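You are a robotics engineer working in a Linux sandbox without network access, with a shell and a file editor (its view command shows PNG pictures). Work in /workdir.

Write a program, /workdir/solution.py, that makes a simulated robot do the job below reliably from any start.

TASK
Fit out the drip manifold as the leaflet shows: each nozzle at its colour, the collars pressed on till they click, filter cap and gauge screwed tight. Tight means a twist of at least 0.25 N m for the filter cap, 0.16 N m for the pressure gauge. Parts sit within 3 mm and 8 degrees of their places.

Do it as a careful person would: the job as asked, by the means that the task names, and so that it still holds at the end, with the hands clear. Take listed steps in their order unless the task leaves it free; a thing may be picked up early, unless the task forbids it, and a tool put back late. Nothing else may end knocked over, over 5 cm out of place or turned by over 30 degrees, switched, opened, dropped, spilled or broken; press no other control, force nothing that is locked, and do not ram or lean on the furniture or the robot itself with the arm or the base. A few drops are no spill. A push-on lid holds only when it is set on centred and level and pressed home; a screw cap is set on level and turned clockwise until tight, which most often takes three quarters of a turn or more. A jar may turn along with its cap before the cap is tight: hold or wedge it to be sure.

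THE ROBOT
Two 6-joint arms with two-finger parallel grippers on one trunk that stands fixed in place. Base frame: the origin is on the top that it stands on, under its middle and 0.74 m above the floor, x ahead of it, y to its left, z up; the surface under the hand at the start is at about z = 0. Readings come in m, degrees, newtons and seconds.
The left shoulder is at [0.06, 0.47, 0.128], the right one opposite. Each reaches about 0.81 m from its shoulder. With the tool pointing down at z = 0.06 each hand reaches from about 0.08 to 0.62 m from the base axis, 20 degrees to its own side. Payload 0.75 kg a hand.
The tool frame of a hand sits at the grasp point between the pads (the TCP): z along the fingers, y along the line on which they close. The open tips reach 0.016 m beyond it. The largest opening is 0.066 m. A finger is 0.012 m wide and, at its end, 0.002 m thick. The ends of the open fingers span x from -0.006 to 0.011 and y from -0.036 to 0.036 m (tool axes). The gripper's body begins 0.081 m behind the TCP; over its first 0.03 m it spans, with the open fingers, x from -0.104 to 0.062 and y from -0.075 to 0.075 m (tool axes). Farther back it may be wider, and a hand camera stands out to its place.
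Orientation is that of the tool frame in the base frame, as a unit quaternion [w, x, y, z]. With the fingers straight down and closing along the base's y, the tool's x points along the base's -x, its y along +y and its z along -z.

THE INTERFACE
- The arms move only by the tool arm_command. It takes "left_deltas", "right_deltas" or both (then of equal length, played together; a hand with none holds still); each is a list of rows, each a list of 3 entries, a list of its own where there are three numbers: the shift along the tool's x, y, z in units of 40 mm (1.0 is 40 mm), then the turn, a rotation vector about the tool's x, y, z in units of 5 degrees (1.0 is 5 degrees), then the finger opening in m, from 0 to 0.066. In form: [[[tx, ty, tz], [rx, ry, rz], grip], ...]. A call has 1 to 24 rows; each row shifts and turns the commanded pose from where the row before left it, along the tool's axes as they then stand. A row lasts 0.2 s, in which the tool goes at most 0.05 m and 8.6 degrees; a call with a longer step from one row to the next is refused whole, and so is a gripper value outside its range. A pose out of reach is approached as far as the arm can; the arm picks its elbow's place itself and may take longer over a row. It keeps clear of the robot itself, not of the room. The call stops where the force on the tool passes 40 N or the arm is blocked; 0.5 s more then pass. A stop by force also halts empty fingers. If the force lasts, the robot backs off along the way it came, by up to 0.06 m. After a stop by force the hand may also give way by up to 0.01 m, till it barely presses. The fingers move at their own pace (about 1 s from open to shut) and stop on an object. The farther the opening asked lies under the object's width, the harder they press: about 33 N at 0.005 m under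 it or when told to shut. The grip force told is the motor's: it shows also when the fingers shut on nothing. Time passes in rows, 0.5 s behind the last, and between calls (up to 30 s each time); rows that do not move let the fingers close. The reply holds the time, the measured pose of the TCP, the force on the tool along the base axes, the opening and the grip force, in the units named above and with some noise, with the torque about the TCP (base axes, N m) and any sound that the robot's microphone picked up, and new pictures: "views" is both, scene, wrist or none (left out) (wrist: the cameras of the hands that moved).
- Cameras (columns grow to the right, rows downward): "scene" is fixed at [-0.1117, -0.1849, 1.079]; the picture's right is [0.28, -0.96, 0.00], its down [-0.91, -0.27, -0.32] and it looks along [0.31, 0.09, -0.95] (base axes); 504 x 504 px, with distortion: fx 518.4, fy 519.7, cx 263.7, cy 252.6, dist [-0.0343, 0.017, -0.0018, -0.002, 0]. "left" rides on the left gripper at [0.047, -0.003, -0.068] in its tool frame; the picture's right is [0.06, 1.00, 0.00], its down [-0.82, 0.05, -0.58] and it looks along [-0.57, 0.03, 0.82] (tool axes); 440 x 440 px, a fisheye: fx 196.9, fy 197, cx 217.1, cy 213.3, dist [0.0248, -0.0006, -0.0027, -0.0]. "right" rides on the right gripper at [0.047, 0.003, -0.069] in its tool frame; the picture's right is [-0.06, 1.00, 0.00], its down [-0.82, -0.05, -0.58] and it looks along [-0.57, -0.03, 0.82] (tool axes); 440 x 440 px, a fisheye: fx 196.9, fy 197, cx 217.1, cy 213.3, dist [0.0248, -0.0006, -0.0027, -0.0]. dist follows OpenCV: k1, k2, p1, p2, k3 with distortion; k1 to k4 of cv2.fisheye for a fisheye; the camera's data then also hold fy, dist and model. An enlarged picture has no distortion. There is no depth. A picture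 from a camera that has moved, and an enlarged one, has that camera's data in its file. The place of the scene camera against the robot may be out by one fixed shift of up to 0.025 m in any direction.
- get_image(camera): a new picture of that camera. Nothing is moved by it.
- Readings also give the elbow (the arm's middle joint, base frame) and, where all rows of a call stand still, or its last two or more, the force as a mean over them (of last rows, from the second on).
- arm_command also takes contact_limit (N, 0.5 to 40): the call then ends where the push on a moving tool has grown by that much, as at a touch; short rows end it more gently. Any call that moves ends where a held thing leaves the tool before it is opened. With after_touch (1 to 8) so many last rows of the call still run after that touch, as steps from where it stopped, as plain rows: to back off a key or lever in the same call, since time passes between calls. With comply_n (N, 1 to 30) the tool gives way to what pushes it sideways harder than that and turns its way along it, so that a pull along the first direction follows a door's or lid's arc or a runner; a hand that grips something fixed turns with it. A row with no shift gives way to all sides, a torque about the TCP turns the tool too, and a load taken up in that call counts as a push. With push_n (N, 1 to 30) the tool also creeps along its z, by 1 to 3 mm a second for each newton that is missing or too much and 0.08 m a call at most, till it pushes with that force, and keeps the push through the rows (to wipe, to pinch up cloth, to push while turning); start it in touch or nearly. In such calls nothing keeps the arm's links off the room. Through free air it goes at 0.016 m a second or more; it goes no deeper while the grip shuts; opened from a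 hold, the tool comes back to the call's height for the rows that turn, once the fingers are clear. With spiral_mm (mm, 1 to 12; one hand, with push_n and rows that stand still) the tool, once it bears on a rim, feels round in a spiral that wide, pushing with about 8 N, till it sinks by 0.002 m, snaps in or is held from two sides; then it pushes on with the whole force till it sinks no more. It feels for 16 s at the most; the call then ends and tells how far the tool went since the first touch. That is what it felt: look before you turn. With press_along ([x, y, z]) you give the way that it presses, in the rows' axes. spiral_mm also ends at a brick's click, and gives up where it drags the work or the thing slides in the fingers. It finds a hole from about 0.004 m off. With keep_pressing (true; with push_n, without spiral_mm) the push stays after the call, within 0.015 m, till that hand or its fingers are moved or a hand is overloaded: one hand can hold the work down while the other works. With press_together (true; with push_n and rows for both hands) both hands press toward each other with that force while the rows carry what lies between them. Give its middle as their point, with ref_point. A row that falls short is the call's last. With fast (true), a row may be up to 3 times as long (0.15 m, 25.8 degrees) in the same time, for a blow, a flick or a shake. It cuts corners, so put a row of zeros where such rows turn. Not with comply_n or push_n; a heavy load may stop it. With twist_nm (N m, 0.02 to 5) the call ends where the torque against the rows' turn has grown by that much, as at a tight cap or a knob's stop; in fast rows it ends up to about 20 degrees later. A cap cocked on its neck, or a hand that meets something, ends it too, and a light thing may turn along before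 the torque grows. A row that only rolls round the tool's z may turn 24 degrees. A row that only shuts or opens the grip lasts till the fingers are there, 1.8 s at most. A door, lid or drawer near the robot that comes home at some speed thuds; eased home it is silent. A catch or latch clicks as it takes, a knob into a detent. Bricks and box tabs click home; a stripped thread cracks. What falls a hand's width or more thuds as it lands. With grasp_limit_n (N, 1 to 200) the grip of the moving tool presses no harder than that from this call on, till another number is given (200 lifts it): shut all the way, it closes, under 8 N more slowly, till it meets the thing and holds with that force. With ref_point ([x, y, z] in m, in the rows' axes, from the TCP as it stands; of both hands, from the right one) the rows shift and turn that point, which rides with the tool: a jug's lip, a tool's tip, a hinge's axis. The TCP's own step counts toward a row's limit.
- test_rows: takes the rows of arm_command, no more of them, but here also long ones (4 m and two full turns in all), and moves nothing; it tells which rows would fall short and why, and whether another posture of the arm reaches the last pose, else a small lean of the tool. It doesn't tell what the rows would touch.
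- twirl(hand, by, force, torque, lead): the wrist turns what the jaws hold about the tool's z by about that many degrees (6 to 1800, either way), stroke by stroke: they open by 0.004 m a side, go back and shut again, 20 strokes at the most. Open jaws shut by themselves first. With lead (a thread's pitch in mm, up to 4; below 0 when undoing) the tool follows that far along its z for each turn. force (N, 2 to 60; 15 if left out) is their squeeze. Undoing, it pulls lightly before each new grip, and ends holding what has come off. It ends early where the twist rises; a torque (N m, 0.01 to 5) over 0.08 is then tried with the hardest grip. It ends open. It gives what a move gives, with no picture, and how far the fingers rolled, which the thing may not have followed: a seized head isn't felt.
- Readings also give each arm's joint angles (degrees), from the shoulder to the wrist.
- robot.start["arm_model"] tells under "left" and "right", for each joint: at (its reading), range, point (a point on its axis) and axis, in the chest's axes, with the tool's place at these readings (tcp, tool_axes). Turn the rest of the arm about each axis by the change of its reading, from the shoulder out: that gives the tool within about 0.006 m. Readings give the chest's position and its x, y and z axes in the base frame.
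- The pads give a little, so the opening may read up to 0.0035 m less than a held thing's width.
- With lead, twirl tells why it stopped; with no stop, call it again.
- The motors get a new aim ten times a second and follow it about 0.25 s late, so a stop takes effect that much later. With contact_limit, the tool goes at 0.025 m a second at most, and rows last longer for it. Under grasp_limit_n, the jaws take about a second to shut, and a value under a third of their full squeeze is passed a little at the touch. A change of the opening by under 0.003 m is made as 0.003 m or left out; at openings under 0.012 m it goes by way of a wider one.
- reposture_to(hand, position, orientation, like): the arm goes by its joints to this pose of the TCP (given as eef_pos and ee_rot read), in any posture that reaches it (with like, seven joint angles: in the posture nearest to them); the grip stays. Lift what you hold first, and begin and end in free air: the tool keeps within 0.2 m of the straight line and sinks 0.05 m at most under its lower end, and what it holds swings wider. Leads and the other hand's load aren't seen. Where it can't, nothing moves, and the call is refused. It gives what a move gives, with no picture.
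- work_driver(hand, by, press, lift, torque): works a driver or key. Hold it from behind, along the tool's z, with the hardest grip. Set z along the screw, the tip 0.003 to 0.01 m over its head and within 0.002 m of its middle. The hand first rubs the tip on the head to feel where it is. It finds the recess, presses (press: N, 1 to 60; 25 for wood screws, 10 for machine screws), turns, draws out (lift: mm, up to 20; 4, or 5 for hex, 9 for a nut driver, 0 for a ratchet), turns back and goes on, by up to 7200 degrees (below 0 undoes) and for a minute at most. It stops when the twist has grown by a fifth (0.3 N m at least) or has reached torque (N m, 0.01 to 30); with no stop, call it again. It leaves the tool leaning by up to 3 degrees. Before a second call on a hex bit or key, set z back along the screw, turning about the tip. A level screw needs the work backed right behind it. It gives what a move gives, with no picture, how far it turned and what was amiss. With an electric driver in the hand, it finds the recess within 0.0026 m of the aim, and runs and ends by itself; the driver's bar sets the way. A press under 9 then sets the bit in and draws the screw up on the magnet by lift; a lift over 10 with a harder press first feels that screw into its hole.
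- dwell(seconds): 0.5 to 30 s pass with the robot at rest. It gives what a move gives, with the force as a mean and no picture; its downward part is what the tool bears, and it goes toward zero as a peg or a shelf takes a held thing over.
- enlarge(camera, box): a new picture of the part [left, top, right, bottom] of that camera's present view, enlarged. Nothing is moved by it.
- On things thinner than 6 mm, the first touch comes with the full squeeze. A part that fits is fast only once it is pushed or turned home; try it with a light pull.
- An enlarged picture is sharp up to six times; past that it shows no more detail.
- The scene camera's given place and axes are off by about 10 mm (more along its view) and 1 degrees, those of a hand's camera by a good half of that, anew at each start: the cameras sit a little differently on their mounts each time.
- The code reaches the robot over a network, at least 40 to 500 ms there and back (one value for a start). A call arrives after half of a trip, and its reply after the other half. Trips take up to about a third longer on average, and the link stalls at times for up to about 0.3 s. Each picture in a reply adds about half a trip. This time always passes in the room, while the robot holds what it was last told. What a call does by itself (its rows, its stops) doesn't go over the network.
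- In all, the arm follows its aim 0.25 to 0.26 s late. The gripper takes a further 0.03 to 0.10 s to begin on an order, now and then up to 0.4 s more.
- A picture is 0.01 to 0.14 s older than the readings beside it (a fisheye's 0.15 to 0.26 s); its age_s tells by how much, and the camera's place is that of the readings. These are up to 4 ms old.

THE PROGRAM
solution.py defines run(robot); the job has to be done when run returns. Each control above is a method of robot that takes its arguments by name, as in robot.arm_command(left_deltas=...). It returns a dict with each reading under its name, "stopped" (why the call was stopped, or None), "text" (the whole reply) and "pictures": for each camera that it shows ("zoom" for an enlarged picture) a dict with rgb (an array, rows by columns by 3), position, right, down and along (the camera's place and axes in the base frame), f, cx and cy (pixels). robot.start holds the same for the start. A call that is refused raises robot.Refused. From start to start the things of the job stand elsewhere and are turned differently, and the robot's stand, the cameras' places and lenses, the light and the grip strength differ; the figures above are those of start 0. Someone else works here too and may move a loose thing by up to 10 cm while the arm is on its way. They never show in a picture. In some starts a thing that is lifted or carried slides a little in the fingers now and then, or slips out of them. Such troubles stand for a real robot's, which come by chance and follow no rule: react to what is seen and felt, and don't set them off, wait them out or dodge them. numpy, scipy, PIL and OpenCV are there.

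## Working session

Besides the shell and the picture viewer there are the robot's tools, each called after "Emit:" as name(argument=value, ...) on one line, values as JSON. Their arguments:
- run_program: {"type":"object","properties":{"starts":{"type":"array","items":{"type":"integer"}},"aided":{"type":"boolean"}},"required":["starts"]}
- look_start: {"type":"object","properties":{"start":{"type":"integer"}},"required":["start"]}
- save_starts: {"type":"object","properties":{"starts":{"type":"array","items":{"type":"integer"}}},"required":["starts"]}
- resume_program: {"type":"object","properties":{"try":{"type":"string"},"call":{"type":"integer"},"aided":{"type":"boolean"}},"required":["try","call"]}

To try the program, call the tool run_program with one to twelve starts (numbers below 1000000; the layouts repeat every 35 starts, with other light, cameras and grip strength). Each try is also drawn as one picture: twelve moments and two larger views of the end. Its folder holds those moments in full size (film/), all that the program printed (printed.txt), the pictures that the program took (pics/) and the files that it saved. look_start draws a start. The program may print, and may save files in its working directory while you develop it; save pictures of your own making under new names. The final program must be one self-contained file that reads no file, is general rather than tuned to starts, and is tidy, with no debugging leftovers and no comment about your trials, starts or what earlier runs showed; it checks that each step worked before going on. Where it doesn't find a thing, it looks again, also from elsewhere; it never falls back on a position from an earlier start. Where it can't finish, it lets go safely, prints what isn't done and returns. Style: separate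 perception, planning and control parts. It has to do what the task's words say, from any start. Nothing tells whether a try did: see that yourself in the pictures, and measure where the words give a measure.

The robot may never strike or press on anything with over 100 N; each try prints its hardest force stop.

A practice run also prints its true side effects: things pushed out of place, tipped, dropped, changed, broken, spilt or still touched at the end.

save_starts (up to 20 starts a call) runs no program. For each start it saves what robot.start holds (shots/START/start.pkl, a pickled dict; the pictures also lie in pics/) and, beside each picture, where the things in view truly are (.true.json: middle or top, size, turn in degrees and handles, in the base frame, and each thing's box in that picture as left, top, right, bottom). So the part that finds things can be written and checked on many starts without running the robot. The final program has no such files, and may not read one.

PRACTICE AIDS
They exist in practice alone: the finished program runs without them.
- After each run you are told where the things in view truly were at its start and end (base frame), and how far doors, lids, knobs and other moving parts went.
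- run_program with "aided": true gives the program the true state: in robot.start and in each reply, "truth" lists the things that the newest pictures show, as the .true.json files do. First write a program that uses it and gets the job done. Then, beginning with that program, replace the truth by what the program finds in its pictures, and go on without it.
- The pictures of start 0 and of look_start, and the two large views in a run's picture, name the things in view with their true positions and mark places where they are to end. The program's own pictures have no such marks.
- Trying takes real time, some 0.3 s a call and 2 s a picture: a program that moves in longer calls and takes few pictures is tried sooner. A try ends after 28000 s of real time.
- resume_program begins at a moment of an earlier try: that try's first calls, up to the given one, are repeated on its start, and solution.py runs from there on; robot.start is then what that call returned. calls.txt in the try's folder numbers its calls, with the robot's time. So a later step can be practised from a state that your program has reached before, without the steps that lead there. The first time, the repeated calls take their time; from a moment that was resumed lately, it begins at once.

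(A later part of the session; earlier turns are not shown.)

```bash
cd /workdir && cat src/e_calib.py src/e_parts.py src/f_plan.py
```

```text
# ----------------------------------------------------------------------------
# Perception: colours, the manifold, and where the hands truly are
# ----------------------------------------------------------------------------

# Middle and half width of the hue, in degrees, and the least saturation.
COLOURS = {"red": (-3, 10, 0.42), "yellow": (51, 11, 0.42), "green": (140, 25, 0.33), "blue": (212, 18, 0.45),
           "orange": (26, 18, 0.46), "coral": (5, 12, 0.35)}


def has_colour(hsv, name):
    hue, width, saturation = COLOURS[name]
    return (np.abs((hsv[..., 0] - hue + 180) % 360 - 180) < width) & (hsv[..., 1] > saturation) & (hsv[..., 2] > 0.06)


def hide_fingers(view, mount):
    mask = np.zeros(view.hidden.shape, np.uint8)
    for side in (-1, 1):
        ahead = mount.inv(finger_points(view.gap, side))
        outline = np.clip(view.pixels(ahead[ahead[:, 2] > 0.005]), -3000, 3000).round().astype(np.int32)
        cv2.fillConvexPoly(mask, cv2.convexHull(outline), 1)
    if view.model == "fisheye":
        mask[int(0.85 * len(mask)):] = 1
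    view.hidden = cv2.dilate(mask, disc(2 + view.focal[0] / 200)) > 0
    view.forget()


def disc(radius):
    return cv2.getStructuringElement(cv2.MORPH_ELLIPSE, (2 * int(round(radius)) + 1,) * 2)


def blobs(view, mask, height):
    """The patches of a mask as if they lay at a height: middle pixel, place and area in square mm."""
    _, _, stats, middles = cv2.connectedComponentsWithStats((mask & ~view.hidden).astype(np.uint8))
    sizes, middles = stats[1:, cv2.CC_STAT_AREA], middles[1:]
    places = view.at_height(middles, height)
    cell = np.cross(view.at_height(middles + [1, 0], height) - places, view.at_height(middles + [0, 1], height) - places)
    return [blob for blob, size in zip(zip(middles, places, sizes * np.abs(cell[:, 2]) / MM ** 2), sizes) if size >= 5]


def label_pose(view):
    """The manifold's pose from the row of six coloured fields on its label, or None."""
    fields = [blob for name in NOZZLE_COLOURS for blob in blobs(view, has_colour(view.hsv, name), PLATE * MM)
              if 250 < blob[2] < 1300]
    places, rows = np.array([field[1] for field in fields]), []
    for first in places:
        for last in places:
            if first[1] > last[1] and 0.8 < np.linalg.norm(first - last) / (np.ptp(OUTLET_Y) * MM) < 1.25:
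                gaps = np.linalg.norm(np.linspace(first, last, 6)[:, None] - places, axis=-1)
                rows.append((gaps.min(1).max(), list(gaps.argmin(1))))
    if not rows or min(rows)[0] > 9 * MM:
        return None
    row = min(rows)[1]
    along = places[row[0]] - places[row[-1]]
    level = about("z", np.arctan2(-along[0], along[1]))
    guess = Pose(places[row].mean(0) - level @ LABEL_FIELDS.mean(0), level)
    pixels = np.array([fields[i][0] for i in row])
    step = least_squares(lambda s: np.r_[(view.project(guess.nudged(s)(LABEL_FIELDS)) - pixels).ravel(),
                                         s[:3] / 0.03, s[3:] / (3 * DEG)], np.zeros(6)).x
    return guess.nudged(step)


def shifted_to_edges(view, shape, pose, reach, blockers=(), blur=1.5, sigma=None):
    """A pose swung about the camera so that the shape's outline lies best on the edges, with the score."""
    back = view.pose.inv
    outline = Outline(view, shape, back @ pose, [(other, back @ place) for other, place in blockers])
    if len(outline.points) < 12:
        return pose, 0.0
    shift, score = best_shift(view, outline, reach, blur, sigma)
    middle = np.median(outline.pixels, axis=0)
    return view.pose @ Pose(R=turn_between(view.rays(middle), view.rays(middle + shift))) @ back @ pose, score


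def find_manifold(wide, close, expected):
    """Fits the manifold to a fisheye picture and an enlarged one from the same place."""
    guesses = [label_pose(wide)]
    if expected is not None:
        guesses.append(shifted_to_edges(wide, MANIFOLD, expected, 25)[0])
    loose = spread(0.02, 5 * DEG)
    fits = [fit_shape([wide], MANIFOLD, guess, loose, (6, 4, 3, 2)) for guess in guesses if guess is not None]
    if not fits:
        return None
    fit = fit_shape([wide, close], MANIFOLD, max(fits, key=lambda f: f.support).pose, loose, (4, 3, 2, 1.5))
    return fit if fit.support > 0.55 and fit.count > 300 else None


def find_mount(views, told):
    """The camera's frame in the tool's, from the fingers in pictures with one and the same opening."""
    shape, sights = fingers_shape(views[0].gap), [view.placed(Pose()) for view in views]
    for sight in sights:
        sight.hidden = np.zeros_like(sight.hidden)
        sight.forget()
    loose = spread(8 * MM, 0.7 * DEG)
    starts = [shifted_to_edges(sight, shape, told.inv.shifted([0, 0, depth]), 0.15 * sight.focal[0])
              for sight in sights[:4] for depth in (-0.007, 0, 0.007)]
    fits = [fit_shape(sights, shape, start, loose, (5, 3, 2, 1.5), prior=told.inv)
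            for start, _ in sorted(starts, key=lambda item: -item[1])[:4]]
    return max(fits, key=lambda fit: fit.support)


def calibrate(arms, sightings, fingers, bench):
    """Finds the manifold's place and each arm's joint offsets, camera mount and foot; returns the place and the misfits.

    A sighting is (arm, read joints, the manifold's pose in the camera's frame); fingers holds each arm's Fit.
    """
    usual = np.r_[np.array([1, 1, 1, 4, 4, 4]) * DEG, [8 * MM] * 3, [0.7 * DEG] * 3, [6 * MM] * 3]

    def unpack(x):
        return (Pose([x[0], x[1], 0], about("z", x[2])),
                {arm: (part[:6], arm.told_mount.nudged(part[6:12]), part[12:])
                 for arm, part in zip(arms, x[3:].reshape(len(arms), -1))})

    def misses(x):
        place, builds = unpack(x)
        found = []
        for arm, joints, seen in sightings:
            offsets, mount, foot = builds[arm]
            step = arm.nominal.forward(joints + offsets).shifted(foot).step_to(place @ seen.inv @ mount.inv)
            found.append(step / np.repeat([0.5 * MM, 0.17 * DEG], 3))
        for arm, fit in fingers.items():
            root = np.linalg.cholesky(np.linalg.inv(fit.covariance + np.linalg.inv(spread(0.2 * MM, 0.15 * DEG))))
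            found.append(root.T @ fit.pose.step_to(builds[arm][1].inv))
        return np.concatenate(found + [x[3:] / np.tile(usual, len(arms))])

    start = np.r_[bench.p[:2], np.arctan2(bench.R[1, 0], bench.R[0, 0]), np.zeros(len(usual) * len(arms))]
    rough = least_squares(misses, start, loss="soft_l1", x_scale=0.01, max_nfev=25).x
    solution = least_squares(misses, rough, loss="cauchy", f_scale=2.5, x_scale=0.01, max_nfev=15)
    place, builds = unpack(solution.x)
    for arm in arms:
        arm.offsets, arm.mount, foot = builds[arm]
        arm.linkage.shoulder = arm.nominal.shoulder + foot
    return place, np.sqrt(np.mean(solution.fun[:6 * len(sightings)].reshape(-1, 6) ** 2, axis=1))


# ----------------------------------------------------------------------------
# Perception: the loose parts, the leaflet and the nozzle block
# ----------------------------------------------------------------------------

def from_above(view, reach=300):
    """The same picture as a camera looking straight down would take it, with a pixel for each mm on the table."""
    focal, grid = view.pose.p[2] / MM, np.arange(-reach, reach + 1.0)
    axes = np.array([[0.0, -1, 0], [-1, 0, 0], [0, 0, -1]])
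    pixels = view.pixels(np.dstack([*np.meshgrid(grid, grid), np.full((len(grid),) * 2, focal)]) @ axes @ view.pose.R)
    rgb = cv2.remap(view.rgb, pixels.astype(np.float32), None, cv2.INTER_CUBIC)
    above = View(dict(rgb=rgb, position=view.pose.p, right=axes[0], down=axes[1], along=axes[2], f=focal, cx=reach, cy=reach))
    above.hidden = ~view.shows(pixels)
    return above


def tint(view, name):
    """How much each pixel looks like a colour; grey and white are told from the table by their lack of warmth."""
    if name in COLOURS:
        return has_colour(view.hsv, name).astype(np.float32)
    hue, saturation, value = np.moveaxis(view.hsv, -1, 0)
    warmth = np.log((view.smooth[..., 0] + 6) / (view.smooth[..., 2] + 6))
    wood = (np.abs(hue - 33) < 15) & (np.abs(saturation - 0.28) < 0.18) & ~view.hidden
    usual = np.median(warmth[wood]) if wood.sum() > 500 else 0.28
    grey = np.clip((usual - 0.08 - warmth) / 0.12, 0, 1) * (saturation < 0.45)
    return (grey * (value ** 2 if name == "white" else 1)).astype(np.float32)


def spots(above, kind, colour):
    """Where a colour stands out in a patch of about a kind's size: (strength, pixel) for each such place."""
    mask, seen = tint(above, colour), (~above.hidden).astype(np.float32)
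    size = {NOZZLE: 6, RING: 20}.get(kind, 0.6 * kind.radius / MM)
    inner, outer = (cv2.GaussianBlur(mask * seen, (0, 0), s) / (cv2.GaussianBlur(seen, (0, 0), s) + 0.05) for s in (size, 2.2 * size))
    response = (inner - outer) * seen
    least = 0.04 if kind is RING else 0.12
    rows, columns = np.nonzero((response >= cv2.dilate(response, disc(size + 4))) & (response > least))
    return [(response[row, column] / least, np.array([column, row], float)) for row, column in zip(rows, columns)]


def colour_share(view, kind, pose, colour, blockers=()):
    """The share of a part's visible skin that shows a colour."""
    points = kind.skin[~kind.shape.hides(pose.inv(view.pose.p), kind.skin)]
    for other, place in blockers:
        points = points[~other.hides(place.inv(view.pose.p), place.inv(pose(points)))]
    pixels = view.project(pose(points))
    pixels = pixels[view.shows(pixels)].round().astype(int)
    return float(tint(view, colour)[pixels[:, 1], pixels[:, 0]].mean()) if len(pixels) > 5 else 0.0


def fit_near(view, kind, guesses, reach, blockers=(), tries=3):
    """The best fit of a part from some guesses of its pose, each of which may be a reach off sideways."""
    starts = []
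    for guess in guesses:
        middle = guess(kind.middle)
        scale = view.scale_at(middle)
        pose, score = shifted_to_edges(view, kind.shape, guess, min(reach * scale, 120), blockers, max(1.5, round(scale / 2500)))
        ray = pose(kind.middle) - view.pose.p
        starts.append((score, pose.shifted(ray * (middle[2] - pose(kind.middle)[2]) / min(ray[2], -0.02)), guess))
    fits = []
    for _, pose, guess in sorted(starts, key=lambda start: -start[0])[:tries]:
        upright = abs(guess.axis[2]) > 0.999
        prior = Pose(pose.p, guess.R)
        loose = spread([0.01, 0.01, 0.002 if upright else 0.004], 0.7 * DEG if upright else 10 * DEG)
        fits.append(fit_shape([view], kind.shape, prior, loose, (9, 7, 5, 4, 3, 2), blockers))
    return max(fits, key=lambda fit: fit.support)


def recognise(view, kind, colour, eye, point, blockers=()):
    """The part that a close picture shows where the ray from eye to a point saw its colour, or None."""
    def guesses(rests):
        for tilt, height in rests:
            middle = eye + (point - eye) * (height - eye[2]) / (point[2] - eye[2])
            for heading in np.arange(0, 360, 15 if np.sin(tilt) > 0.1 else 360):
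                yield kind.resting(middle, tilt, heading * DEG)

    best = None
    for rests, enough in (([rest for rest in kind.rests if np.sin(rest[0]) < 0.1], 0.72), (kind.rests, 0.0)):
        fit = fit_near(view, kind, list(guesses(rests)), 0.02, blockers, 2 if enough else 6)
        fit.share = colour_share(view, kind, fit.pose, colour, blockers)
        best = fit
        if fit.support > enough:
            break
    return best


def find_block(aboves, bench):
    """The nozzle block's frame from the views that show it, or None."""
    found = []
    for above in aboves:
        for yaw in np.arange(0, 180, 4) * DEG:
            guess = Pose(above.pose.p * [1, 1, 0], about("z", yaw))
            outline = Outline(above, BLOCK, above.pose.inv @ guess)
            if len(outline.points) > 100:
                shift, score = best_shift(above, outline, 230, 2.0, 1000)
                middle = above.at_height(above.project(guess(UP * BLOCK_TOP * MM)) + shift, BLOCK_TOP * MM)
                found.append((score, above, Pose(middle * [1, 1, 0], guess.R)))
    flat = spread([0.01, 0.01, 0.001], [0.2 * DEG, 0.2 * DEG, 5 * DEG])
    fits = [fit_shape([above], BLOCK, pose, flat, (4, 3, 2)) for _, above, pose in sorted(found, key=lambda item: -item[0])[:5]]
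    return max(fits, key=lambda fit: fit.support, default=None)


def find_leaflet(views, bench):
    """The leaflet's frame: a search over the places behind the manifold, then a fit."""
    shape, best = leaflet_shape(200), (0.0, None)
    points, tangents, _ = shape.edges(None)
    shifts = np.array([(x, y, 0) for x in np.arange(120, 290, 5) for y in np.arange(-80, 260, 6)]) * MM
    for yaw in np.arange(-12, 13, 2) * DEG:
        axes = bench.R @ about("z", yaw)
        places, score = bench(shifts)[:, None] + points[::3] @ axes.T, 0
        for view in views:
            pixels = view.project(places)
            along = unit(view.project(places[len(places) // 2] + 1e-3 * tangents[::3] @ axes.T) - pixels[len(places) // 2])
            field = cv2.remap(view.grain(2.5), pixels.astype(np.float32), None, cv2.INTER_NEAREST)
            score = score + (field * np.c_[along[:, 1] ** 2 - along[:, 0] ** 2, -2 * along.prod(1)]).sum((1, 2))
        best = max(best, (score.max(), Pose(bench(shifts[score.argmax()]), axes)), key=lambda item: item[0])
    return fit_shape(views, shape, best[1], spread([0.01, 0.01, 0.002], [0.3 * DEG, 2 * DEG, 3 * DEG]), (5, 4, 3, 2))


# ----------------------------------------------------------------------------
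# Planning: keeping clear of things
# ----------------------------------------------------------------------------

class Solid:
    """A box about the origin of a pose, grown by a radius in its x and y."""

    def __init__(self, pose, half, radius=0.0):
        self.pose, self.half, self.radius = pose, np.array(half, float), radius


def box(frame, x, y, z):
    """A box from its spans, in mm, in a frame."""
    spans = np.array([x, y, z], float) * MM
    return Solid(frame @ Pose(spans.mean(1)), np.ptp(spans, axis=1) / 2)


def post(frame, radius, low, high):
    """A cylinder, in mm, about the z of a frame."""
    return Solid(frame @ at(z=(low + high) / 2), [0, 0, (high - low) / 2 * MM], radius * MM)


class Obstacles:
    def __init__(self, solids):
        backs = [solid.pose.inv for solid in solids]
        self.turns, self.shifts = np.array([b.R.T for b in backs]), np.array([b.p for b in backs])[:, None]
        self.halves = np.array([solid.half for solid in solids])[:, None]
        self.radii = np.array([solid.radius for solid in solids])[:, None]

    def _distances(self, points, which):
        over = np.abs(points @ self.turns[which] + self.shifts[which]) - self.halves[which]

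        def joined(a, b):
            return np.hypot(np.maximum(a, 0), np.maximum(b, 0)) + np.minimum(np.maximum(a, b), 0)
        return joined(joined(over[..., 0], over[..., 1]) - self.radii[which], over[..., 2])

    def clearance(self, balls, enough=0.04):
        """The least gap between the solids and some balls, which are rows of x, y, z and radius."""
        middle = balls[:, :3].mean(0)
        size = (np.linalg.norm(balls[:, :3] - middle, axis=1) + balls[:, 3]).max()
        near = np.flatnonzero(self._distances(middle[None], slice(None))[:, 0] < size + enough)
        return min(enough, (self._distances(balls[:, :3], near) - balls[:, 3]).min()) if len(near) else enough


def balls_along(a, b, radius):
    count = int(np.ceil(np.linalg.norm(np.subtract(b, a)) / (0.8 * radius))) + 1
    return np.c_[np.linspace(a, b, count), np.full(count, radius)]


# Behind the fingers: the rail, the wrist, the hand's camera and the housing opposite to it.
HAND_BALLS = np.vstack([balls_along((x, -68, -93), (x, 68, -93), 20) for x in (-13, 13)]
                       + [balls_along((0, 0, -115), (0, 0, -200), 44), balls_along((52, 0, -74), (28, 0, -84), 17)]
                       + [balls_along((x, -9, z), (x, 9, z), 24) for x, z in ((-60, -112), (-86, -102), (-84, -128))]) * MM


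NO_LOAD = np.zeros((0, 4))


class Body:
    """An arm as balls, with its fingers at some opening and with what it carries (balls in the tool's frame)."""

    def __init__(self, linkage, gap, load=NO_LOAD):
        self.linkage = linkage
        skin = np.vstack([finger_points(gap, side) for side in (-1, 1)])
        carriages = [balls_along((-12 * MM, y, -0.067), (12 * MM, y, -0.067), 17 * MM)
                     for y in np.array([-1, 1]) * (gap / 2 + 14 * MM)]
        self.hand = np.vstack([np.c_[skin, np.zeros(len(skin))], HAND_BALLS, load] + carriages)

    def hand_clearance(self, tool, obstacles):
        return obstacles.clearance(np.c_[tool(self.hand[:, :3]), self.hand[:, 3]])

    def clearance(self, q, obstacles):
        tool, (shoulder, _, elbow, wrist, _, _), _ = self.linkage.frames(q)
        corner = shoulder + about("z", self.linkage.sign * q[0]) @ about("y", q[1]) @ (UPPER_ARM * UP)
        links = np.vstack([balls_along(0.55 * shoulder + 0.45 * corner, corner, 0.03), balls_along(elbow, wrist, 0.042)])
        return min(self.hand_clearance(tool, obstacles), obstacles.clearance(links))


def within_limits(q, spare=2 * DEG):
    return q is not None and bool(np.all((q > JOINT_LOW + spare) & (q < JOINT_HIGH - spare)))


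def joint_line(linkage, a, b, step):
    """Joint angles from just after a to b, so close that no part of the hand goes much more than a step."""
    move = linkage.forward(a).step_to(linkage.forward(b))
    length = max(np.linalg.norm(move[:3]), 0.5 * np.abs(b - a)[:2].max(), 0.2 * np.abs(b - a)[2:5].max(), 0.12 * abs(b - a)[5])
    return list(np.linspace(a, b, int(np.ceil(length / step)) + 1)[1:])


def plan_route(body, start, goal, obstacles, margin=0.02):
    """Corner points, in joint angles, of a clear way from start to goal; None where none is found."""
    linkage = body.linkage
    ends = [(linkage.forward(q).p, body.clearance(q, obstacles)) for q in (start, goal)]

    def clear(a, b):
        for q in joint_line(linkage, a, b, 0.015):
            place = linkage.forward(q).p
            needed = min([margin] + [gap - 1.5 * MM + 0.15 * np.linalg.norm(place - end) for end, gap in ends])
            if body.clearance(q, obstacles) < needed:
                return False
        return True

    def raised(q, rise, outward=0.0):
        tool = linkage.forward(q)
        lifted = linkage.inverse(tool.shifted(rise * UP + outward * unit((tool.p - linkage.shoulder) * [1, 1, 0])))
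        return lifted if within_limits(lifted) and np.abs(lifted - q).max() < 1.2 else None

    def options():
        yield []
        for rise in (0.04, 0.08, 0.13):
            yield [raised((start + goal) / 2, rise)]
            for outward in (0.0, -0.04, 0.05):
                first, last = raised(start, rise, outward), raised(goal, rise, outward)
                yield from ([first], [last], [first, last])
        chance = np.random.default_rng(0)
        for _ in range(120):
            yield [raised(start + share * (goal - start), chance.uniform(0.02, 0.2), chance.uniform(-0.12, 0.12))
                   for share in np.sort(chance.uniform(0, 1, 2)) ** chance.choice([0.3, 1, 3])]

    for corners in options():
        if all(corner is not None for corner in corners):
            route = [start] + corners + [goal]
            if all(clear(a, b) for a, b in zip(route, route[1:])):
                return route
    return None


def timed(linkage, route, pace):
    """One set of joint angles for each row along a route, easing in and out; pace is metres a row."""
    dense = np.array([route[0]] + [q for a, b in zip(route, route[1:]) for q in joint_line(linkage, a, b, pace / 8)])
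    rows = int(np.ceil(len(dense) / 8)) + 2
    speed = np.minimum(1, np.minimum(np.arange(1, rows + 1) / 2.5, np.arange(rows, 0, -1) / 3.5))
    return [dense[i] for i in np.round(np.cumsum(speed) / speed.sum() * (len(dense) - 1)).astype(int)]


def room_solids(bench):
    """The table, the camera's pole, the arms' feet, and the wall with its rack beside the bench."""
    solids = [box(Pose(), (-900, 1500), (-1200, 1200), (-100, 0)), post(Pose(), 55, 0, 110), box(Pose(), (-300, 30), (-35, 35), (0, 900))]
    for y in (-470, 470):
        solids += [post(at(60, y), 108, 0, 14), post(at(60, y), 78, 0, 90)]
    if bench is not None:
        solids += [box(bench, (-900, 900), (-700, -540), (0, 900)), box(bench, (-900, -325), (-700, -459), (146, 384))]
    return solids


def manifold_solids(bench):
    stud, housing = bench @ at(y=STUD_Y), bench @ at(y=HOUSING_Y)
    return ([box(bench, (-54, 54), (-165, 305), (0, 17)), box(bench, (-17, 17), (-146, 315), (16, 52)),
             post(stud, 11.5, 40, 66), post(stud, 5, 60, STUD_TOP), post(housing, 27, 16, SHOULDER),
             post(housing, 21, 70, NECK_TOP)]
            + [post(bench @ at(y=y), radius, 40, top) for y in OUTLET_Y for radius, top in ((14.5, 64.7), (11.1, OUTLET_TOP))])
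```

```bash
cd /workdir && cat src/f_grasp.py src/g_servo.py src/h_job.py
```

```text
# ----------------------------------------------------------------------------
# Planning: grasps
# ----------------------------------------------------------------------------

YAWS = np.arange(-180, 180, 10) * DEG
HOVER = 0.022                   # a carried part is sighted this far above the mouth of its seat


def level_spin(pose):
    """The same axis and foot, with y level: the spin of a round part means nothing."""
    if angle_between(pose.axis, UP) < 5 * DEG:
        return pose_along(pose.p, pose.axis)
    y = unit(np.cross(UP, pose.axis))
    return Pose(pose.p, np.c_[np.cross(y, pose.axis), y, pose.axis])


def grasp_pose(kind, yaw, lean):
    """The tool's pose in a part's frame. Parts that are screwed on lie on the tool's own axis."""
    pad = np.array([0.0 if kind in (CAP, GAUGE) and lean == 0 else 3.2 * MM, kind.aside, TIP])
    axes = tool_axes(yaw, lean)
    return Pose(UP * (kind.grip + 4.5 * MM * abs(np.sin(lean))) - axes @ pad, axes)


def load_balls(kind, held):
    """A part, at a pose in the tool's frame, as balls."""
    rim = np.array([(np.cos(a), np.sin(a), 0) for a in np.arange(10) * np.pi / 5])
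    points = np.vstack([rim * radius + UP * z for radius, low, high in kind.bulk for z in (low, high)]) * MM
    return np.c_[held(points), np.zeros(len(points))]


def posture_cost(linkage, q, last):
    """Stretched arms and joints near their ends are less exact, and long ways take time."""
    room = np.minimum(q - JOINT_LOW, JOINT_HIGH - q)
    return (np.maximum(0, 1 - room / (15 * DEG)).sum() + 2 * max(0, 1 - q[2] / (60 * DEG)) + 0.3 * abs(q[3])
            + 0.1 * np.abs(q - last).sum())


def rate_poses(body, tools, obstacles, last, least):
    """The cost of working at a row of tool poses, or None where one is out of reach or too close to something."""
    linkage, gap = body.linkage, 1.0
    joints = [linkage.inverse(tool) for tool in tools]
    if not all(within_limits(q, 4 * DEG) for q in joints) or np.ptp(joints, axis=0).max() > 0.8:
        return None
    for q in joints:
        gap = min(gap, body.clearance(q, obstacles))
        if gap < least:
            return None
    return posture_cost(linkage, joints[0], last) + 3 * max(0, 1 - gap / 0.012) ** 2


def spun(seat, yaw, held):
    """The tool's pose that puts a held part on a seat, turned by yaw about the seat's axis."""
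    return seat @ Pose(R=about("z", yaw)) @ held.inv


def plan_placing(linkage, kind, held, seat, rise, obstacles, last):
    """The best turn about the seat's axis for setting a held part in, as (cost, yaw), or None."""
    body, found = Body(linkage, min(kind.width + 0.008, OPEN)), []
    for yaw in YAWS:
        tool = spun(seat, yaw, held)
        cost = rate_poses(body, [tool, tool.shifted(rise * UP), tool.shifted((rise + 0.02) * UP)], obstacles, last, 1 * MM)
        if cost is not None:
            found.append((cost, yaw))
    return min(found, default=None)


class Grasp:
    def __init__(self, cost, lean, opening, pose, back):
        self.cost, self.lean, self.opening = cost, lean, opening
        self.pose = pose            # the tool in the part's frame
        self.back = back            # how far behind it the fingers are clear of the part


def plan_grasp(linkage, thing, leans, obstacles, last):
    """The best grasp of a thing; leans holds what each lean costs later on."""
    kind, frame, found = thing.kind, level_spin(thing.pose), []
    back = kind.height - kind.grip + 0.018 if thing.tilt < 20 * DEG else 0.045
    for spare in (0.014, 0.008):
        opening = min(kind.width + spare, OPEN)
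        body = Body(linkage, opening)
        for lean, later in sorted(leans.items(), key=lambda item: item[1]):
            if found and later > min(grasp.cost for grasp in found):
                break
            for yaw in YAWS:
                pose = grasp_pose(kind, yaw, lean)
                tool = frame @ pose
                if abs(tool.R[2, 1]) > 0.3 or tool.axis[2] > -0.35 or tool((3.2 * MM, 0, TIP))[2] - abs(tool.R[2, 1]) * opening / 2 < 2.5 * MM:
                    continue
                row = [tool, tool @ at(z=-back / MM / 2), tool @ at(z=-back / MM), tool.shifted(0.03 * UP)]
                cost = rate_poses(body, row, obstacles, last, 1.5 * MM)
                if cost is not None:
                    found.append(Grasp(cost + later + 4 * abs(tool.R[2, 1]) + 80 * (0.014 - spare), lean, opening, pose, back))
    return min(found, key=lambda grasp: grasp.cost, default=None)


def plan_look(linkage, mount, sight, point, distance, obstacles, last, shun=None):
    """The best tool pose, as (cost, pose), with a point at some distance on a line of sight of the hand's camera.

    The view is as steep as can be; with shun, a direction of view, it is slanted and comes from another side.
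    """
    body, found = Body(linkage, OPEN), []
    for lean in np.array([-15, 0, 15, 30]) * DEG:
        for yaw in YAWS[::2]:
            axes = tool_axes(yaw, lean)
            way = axes @ mount.R @ sight
            tool = Pose(point - distance * way - axes @ mount.p, axes)
            cost = rate_poses(body, [tool], obstacles, last, 0.025)
            if cost is not None:
                slant = angle_between(way, -UP) if shun is None else max(0, 45 * DEG - angle_between(way, shun))
                found.append((cost + 3 * slant, tool))
    return min(found, key=lambda item: item[0], default=None)

# ----------------------------------------------------------------------------
# Control: driving the arms
# ----------------------------------------------------------------------------

class Link:
    """The connection to the robot; it keeps the newest readings."""

    def __init__(self, robot):
        self.robot = robot
        self.readings = robot.start

    def call(self, name, **arguments):
        reply = getattr(self.robot, name)(**arguments)
        if "left_eef_pos" in reply:
            self.readings = reply
        return reply


class Arm:
    """One arm, driven in true joint angles, with the sag and the friction of its joints made up for."""

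    SAG = np.array([0, -0.13, -0.09, -0.35, -0.3, 0]) * DEG              # per N m of weight
    FRICTION = np.array([0.1, 0.2, 0.03, 0.04, 0.05, 0.2]) * DEG
    FRICTION_PER_LOAD = np.array([0, 0.055, 0.05, 0.1, 0.1, 0]) * DEG

    NUDGE = np.array([0, 0, 0, 0, 0, 1.5]) * DEG       # the robot takes up a small correction only along with a larger step

    def __init__(self, link, side):
        self.link, self.side = link, side
        self.nominal = Linkage(side, link.robot.start)
        self.linkage = Linkage(side, link.robot.start)          # with its foot where it truly is
        self.offsets = np.zeros(6)                  # true joint angles less the read ones
        self.lens = View(link.robot.start["pictures"][side])
        self.told_mount = self.read_tool().inv @ self.lens.pose
        self.mount = self.told_mount                # the camera in the tool's frame
        self.opening = OPEN
        self.aim = None
        self.guess_aim(sagged=True)

    def reading(self, name):
        return np.array(self.link.readings[f"{self.side}_{name}"], float)

    def read_tool(self):
        w, x, y, z = self.reading("ee_rot")
        return Pose(self.reading("eef_pos"), Rotation.from_quat([x, y, z, w]).as_matrix())

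    def rough_joints(self):
        return np.delete(self.reading("joint angles"), 2) * DEG

    def read_joints(self, q=None, tool=None):
        """The read joint angles, made finer with the read pose of the tool."""
        if q is None:
            q, tool = self.rough_joints(), self.read_tool()
        weights = np.repeat([1 / (0.06 * MM), 1 / (0.04 * DEG)], 3)
        slope = np.vstack([self.linkage.jacobian(q) * weights[:, None], np.eye(6) / (0.06 * DEG)])
        miss = np.r_[self.nominal.forward(q).step_to(tool) * weights, np.zeros(6)]
        return q + np.linalg.lstsq(slope, miss, rcond=None)[0]

    @property
    def joints(self):
        return self.read_joints() + self.offsets

    @property
    def tool(self):
        return self.linkage.forward(self.joints)

    @property
    def gap(self):
        return float(self.reading("finger_gap"))

    def look(self, box=None):
        """A picture from this hand's camera, enlarged to a box if one is given, placed as truly as is known."""
        if box is None:
            view = View(self.link.call("get_image", camera=self.side)["pictures"][self.side])
        else:
            box = np.clip(np.round(box), 0, len(self.lens.rgb)).astype(int).tolist()
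            view = View(self.link.call("enlarge", camera=self.side, box=box)["pictures"]["zoom"])
        view.told, view.joints, view.gap = view.pose, self.rough_joints(), self.gap
        return self.place(view)

    def look_at(self, points, radius):
        """An enlarged picture of all that lies within a radius of some points."""
        lens = self.lens.placed(self.tool @ self.mount)
        points = np.atleast_2d(points)
        pixels, sizes = lens.project(points), np.array([[radius * lens.scale_at(point)] for point in points])
        low, high = (pixels - sizes).min(0), (pixels + sizes).max(0)
        middle, half = np.clip((low + high) / 2, 45, len(lens.rgb) - 45), np.clip(np.max(high - low) / 2, 36, 130)
        return self.look(np.r_[middle - half, middle + half])

    def place(self, view):
        view.joints = self.read_joints(view.joints, view.told @ self.told_mount.inv)
        view.tool = self.linkage.forward(view.joints + self.offsets)
        view.pose = view.tool @ self.mount
        hide_fingers(view, self.mount)
        return view

    def guess_aim(self, sagged):
        """Takes up the commanded pose afresh after the robot has changed it by itself."""
        q = self.read_joints()
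        self.aim = q + self.SAG * self.linkage.weight(q) * (1.0 if sagged else 0.6)

    def _aim_for(self, q, way, load=0.0):
        weight = self.linkage.weight(q) + load
        friction = self.FRICTION + self.FRICTION_PER_LOAD * np.abs(weight)
        return q - self.offsets + self.SAG * weight + way * friction

    def _send(self, aims, **options):
        """Plays commanded joint angles, one set a row, and returns the last reply."""
        poses, fine = [self.linkage.forward(self.aim)], []
        for aim in aims:
            before = fine[-1] if fine else self.aim
            step = poses[-1].step_to(self.linkage.forward(aim))
            parts = int(np.ceil(max(np.linalg.norm(step[:3]) / 0.046, np.linalg.norm(step[3:]) / (8 * DEG), 1)))
            for part in range(1, parts + 1):
                fine.append(before + (aim - before) * part / parts)
                poses.append(self.linkage.forward(fine[-1]))
        steps = [a.inv @ b for a, b in zip(poses, poses[1:])]
        rows = [[(s.p / 0.04).tolist(), (turn_vector(s.R) / (5 * DEG)).tolist(), self.opening] for s in steps]
        for first in range(0, len(rows), 24):
            reply = self.link.call("arm_command", **{f"{self.side}_deltas": rows[first:first + 24]}, **options)
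            self.aim = fine[min(first + 24, len(fine)) - 1]
            if reply["stopped"]:
                self.guess_aim(sagged=False)
                break
        return reply

    def drive(self, path, learn=True, **options):
        """Follows true joint angles, one set a row, and comes to rest. Returns why it was stopped, if it was."""
        start = self.joints
        way, turned_at, aims = np.zeros(6), start.copy(), []
        for before, q in zip([start] + list(path), path):
            if not aims:
                way = np.sign(path[min(3, len(path) - 1)] - start) * (np.abs(np.array(path) - start).max(0) > 0.025 * DEG)
            reverses = (q - before) * way < -0.01 * DEG
            way, turned_at = np.where(reverses, -way, way), np.where(reverses, before, turned_at)
            aims.append(self._aim_for(q, way))
        last = aims[-1]
        aims[-1] = last - self.NUDGE * (way[5] or 1)
        aims += [last] * 3 + [self._aim_for(path[-1], 0.2 * way)]
        stopped = self._send(aims, **options)["stopped"]
        if learn and not stopped:
            self._learn(path[-1], way)
        return stopped

    def _learn(self, target, way):
        """What a moved joint has missed is taken as an error in the idea of its command."""
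        moved = (way != 0) & (np.arange(6) < 5)
        self.aim = self.aim + 0.7 * moved * np.clip(self.joints - target, -1.5 * DEG, 1.5 * DEG)

    def line_to(self, target, pace=0.03):
        """Joint angles along the straight way to a tool pose, eased at both ends; pace is metres a row."""
        here = self.tool
        step = here.step_to(target)
        rows = int(np.ceil(1.5 * max(np.linalg.norm(step[:3]), 0.25 * np.linalg.norm(step[3:])) / pace)) + 1
        shares = 0.5 - 0.5 * np.cos(np.pi * np.arange(1, rows + 1) / rows)
        path = [self.linkage.inverse(here.nudged(share * step)) for share in shares]
        if any(q is None for q in path):
            raise Setback("a straight move is out of reach")
        return list(np.unwrap([self.joints] + path, axis=0)[1:])

    def miss(self, target, point=(0, 0, TIP)):
        """How far a point that rides with the tool is from where the target pose would have it."""
        return target(point) - self.tool(point)

    def trimmed(self, q, target, point):
        """Joint angles in which the wrist, having the least friction, takes up the point's sideways miss."""
        tool, centres, axes = self.linkage.frames(q)
        slope = np.cross(axes[3:5], tool(point) - centres[3:5]).T[:2]
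        bend = np.linalg.solve(slope.T @ slope + 0.02 ** 2 * np.eye(2), slope.T @ (target(point) - tool(point))[:2])
        return q + np.r_[0, 0, 0, bend * (np.abs(bend) > 0.04 * DEG), 0]

    def go(self, target, pace=0.015):
        """Goes straight to a tool pose through free air."""
        if self.drive(self.line_to(target, pace)):
            raise Setback("the arm met something")

    def centre(self, target, point=(0, 0, TIP), tolerance=0.5 * MM):
        """Brings a point that rides with the tool straight over or under its place in the target pose."""
        for _ in range(6):
            miss = np.linalg.norm(self.miss(target, point)[:2])
            if miss < tolerance:
                break
            if miss > 3 * MM or angle_between(self.tool.axis, target.axis) > 1.2 * DEG:
                self.go(target)
            else:
                self.drive([self.trimmed(self.joints, target, point)])

    def advance(self, shift, target=None, point=(0, 0, TIP), **options):
        """A short, slow step; with a target, the point is kept over its place in that pose."""
        start, end = self.joints, self.line_to(self.tool.shifted(shift))[-1]
        if target is not None:
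            end = self.trimmed(end, target, point)
        rows = int(np.linalg.norm(shift) / (3 * MM)) + 2
        return self.drive(list(np.linspace(start, end, rows + 1)[1:]), **options)

    def press(self, force, point, give=2 * MM):
        """Presses a point that rides with the tool straight down with about this force, and eases off again."""
        start, end = self.joints, self.line_to(self.tool.shifted(-give * UP))[-1]
        tool, centres, axes = self.linkage.frames(start)
        load, way = np.cross(axes, tool(point) - centres) @ (force * UP), np.sign(end - start) * [0, 1, 1, 0, 1, 0]
        shares = np.r_[np.linspace(0, 1, int(force / 4) + 3), 1, 1]
        reply = self._send([self._aim_for(start + share * (end - start), way, share * load) for share in shares])
        self._send([self._aim_for(self.joints, 0 * way, share * load) for share in (0.5, 0.15, 0.05)])
        return reply

    def set_fingers(self, opening, force=None):
        self.opening = float(np.clip(opening, 0, OPEN))
        options = {} if force is None else {"grasp_limit_n": force}
        return self._send([self.aim] * 2, **options)


class Setback(Exception):
    """A step did not go as planned; the job goes on with a fresh look."""



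# ----------------------------------------------------------------------------
# The job
# ----------------------------------------------------------------------------

WIDE = (122, 40, 312, 200)          # the part of a hand's picture that the fingers leave free

# Where the left hand looks at the manifold from, in its frame: x, y, z in mm, then yaw, lean and roll in degrees.
SIGHTING_POSES = [(0, 60, 175, -60, 20, 0), (30, 200, 190, -100, 0, 0), (-40, 110, 160, -20, 25, 20),
                  (40, 130, 165, -125, -10, -20), (-30, 230, 200, -80, -20, 15), (20, 150, 165, 30, -10, 0),
                  (-10, 100, 145, -50, 0, -15), (-30, 170, 200, -55, 15, 32)]


class Cell:
    """The two arms at the bench, and what is known to stand on it."""

    def __init__(self, robot):
        self.link = Link(robot)
        self.left, self.right = Arm(self.link, "left"), Arm(self.link, "right")
        self.arms = (self.left, self.right)
        self.bench = None                   # the manifold's frame
        self.fixtures = []                  # solids of the leaflet and the holders
        self.loose, self.fitted = [], []

    def solids(self, arm, without=()):
        other = self.right if arm is self.left else self.left
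        tool, (_, _, elbow, wrist, _, _), _ = other.linkage.frames(other.joints)
        solids = [post(tool, 110, -210, -55), post(tool, 60, -60, 20), post(pose_along(elbow, wrist - elbow), 50, -30, 330)]
        solids += room_solids(self.bench) + self.fixtures + (manifold_solids(self.bench) if self.bench is not None else [])
        return solids + [post(thing.pose, *bulk) for thing in self.loose + self.fitted if thing not in without
                         for bulk in thing.kind.bulk]

    def obstacles(self, arm, without=()):
        return Obstacles(self.solids(arm, without))

    def travel(self, arm, tool, margin=0.02, opening=None, load=NO_LOAD):
        """Takes a hand to a pose by a clear way, and sets the fingers' opening as it goes."""
        goal = arm.linkage.inverse(tool)
        if not within_limits(goal):
            raise Setback("a pose is out of reach")
        body = Body(arm.linkage, max(arm.gap, opening or 0), load)
        route = plan_route(body, arm.joints, goal, self.obstacles(arm), margin)
        if route is None:
            raise Setback("no clear way was found")
        arm.opening = opening or arm.opening
        if arm.drive(timed(arm.linkage, route, 0.03 if len(load) else 0.04)):
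            raise Setback("the arm met something on its way")

    def park(self, arm):
        self.travel(arm, Pose(arm.linkage.shoulder * [1, 1, 0] + [0.33, 0, 0.26], tool_axes(0)), opening=OPEN)

    def sight_manifold(self, arm, tool, sightings, views):
        self.travel(arm, tool, 0.04)
        read = arm.read_tool()
        wide, close = arm.look(), arm.look(WIDE)
        views.append((arm, wide, close, read))
        fit = find_manifold(wide, close, self.bench)
        if fit is not None:
            sightings.append((arm, wide, wide.pose.inv @ fit.pose))
        return fit

    def calibrate(self):
        """Finds the manifold, and by it and by the fingers how the arms truly stand against their readings."""
        sightings, views, fingers = [], [], {}
        for arm in self.arms:
            self.park(arm)
        for arm in self.arms:
            side = -arm.linkage.sign
            for x, y, z in ((0.3, 0.03, 0.21), (0.3, 0.15, 0.28), (0.22, 0.05, 0.25), (0.38, 0.1, 0.25)):
                fit = self.sight_manifold(arm, Pose([x, side * (y + 0.08 * (side < 0)), z], tool_axes(0, 0, side * 15 * DEG)), sightings, views)
                if fit is not None:
                    self.solve([arm], sightings, {}, self.bench or fit.pose)
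                    break
            else:
                raise Setback("the manifold was not found")
            for x, y, z, yaw, lean, roll in SIGHTING_POSES:
                tool = self.bench @ Pose(at(x, y if side > 0 else 90 - y, z).p, tool_axes(side * yaw * DEG, lean * DEG, side * roll * DEG))
                if within_limits(arm.linkage.inverse(tool)):
                    self.sight_manifold(arm, tool, sightings, views)
            own = [item for item in views if item[0] is arm]
            steps = [arm.told_mount.step_to(read.inv @ wide.told) for _, wide, _, read in own]
            arm.told_mount = arm.told_mount.nudged(np.mean(steps, axis=0))
            fingers[arm] = find_mount([item[1] for item in own] + [arm.look((117, 130, 317, 330))], arm.told_mount)
            arm.mount = fingers[arm].pose.inv
            self.park(arm)
        self.solve(self.arms, sightings, fingers, self.bench)
        sightings = []
        for arm, wide, close, _ in views:
            fit = find_manifold(arm.place(wide), arm.place(close), self.bench)
            if fit is not None:
                sightings.append((arm, wide, wide.pose.inv @ fit.pose))
        errors = self.solve(self.arms, sightings, fingers, self.bench)
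        self.report = errors, [f.support for f in fingers.values()]
        return [close for _, _, close, _ in views]

    def solve(self, arms, sightings, fingers, bench):
        own = [(arm, arm.place(view).joints, seen) for arm, view, seen in sightings if arm in arms]
        self.bench, errors = calibrate(arms, own, fingers, bench)
        return errors
```

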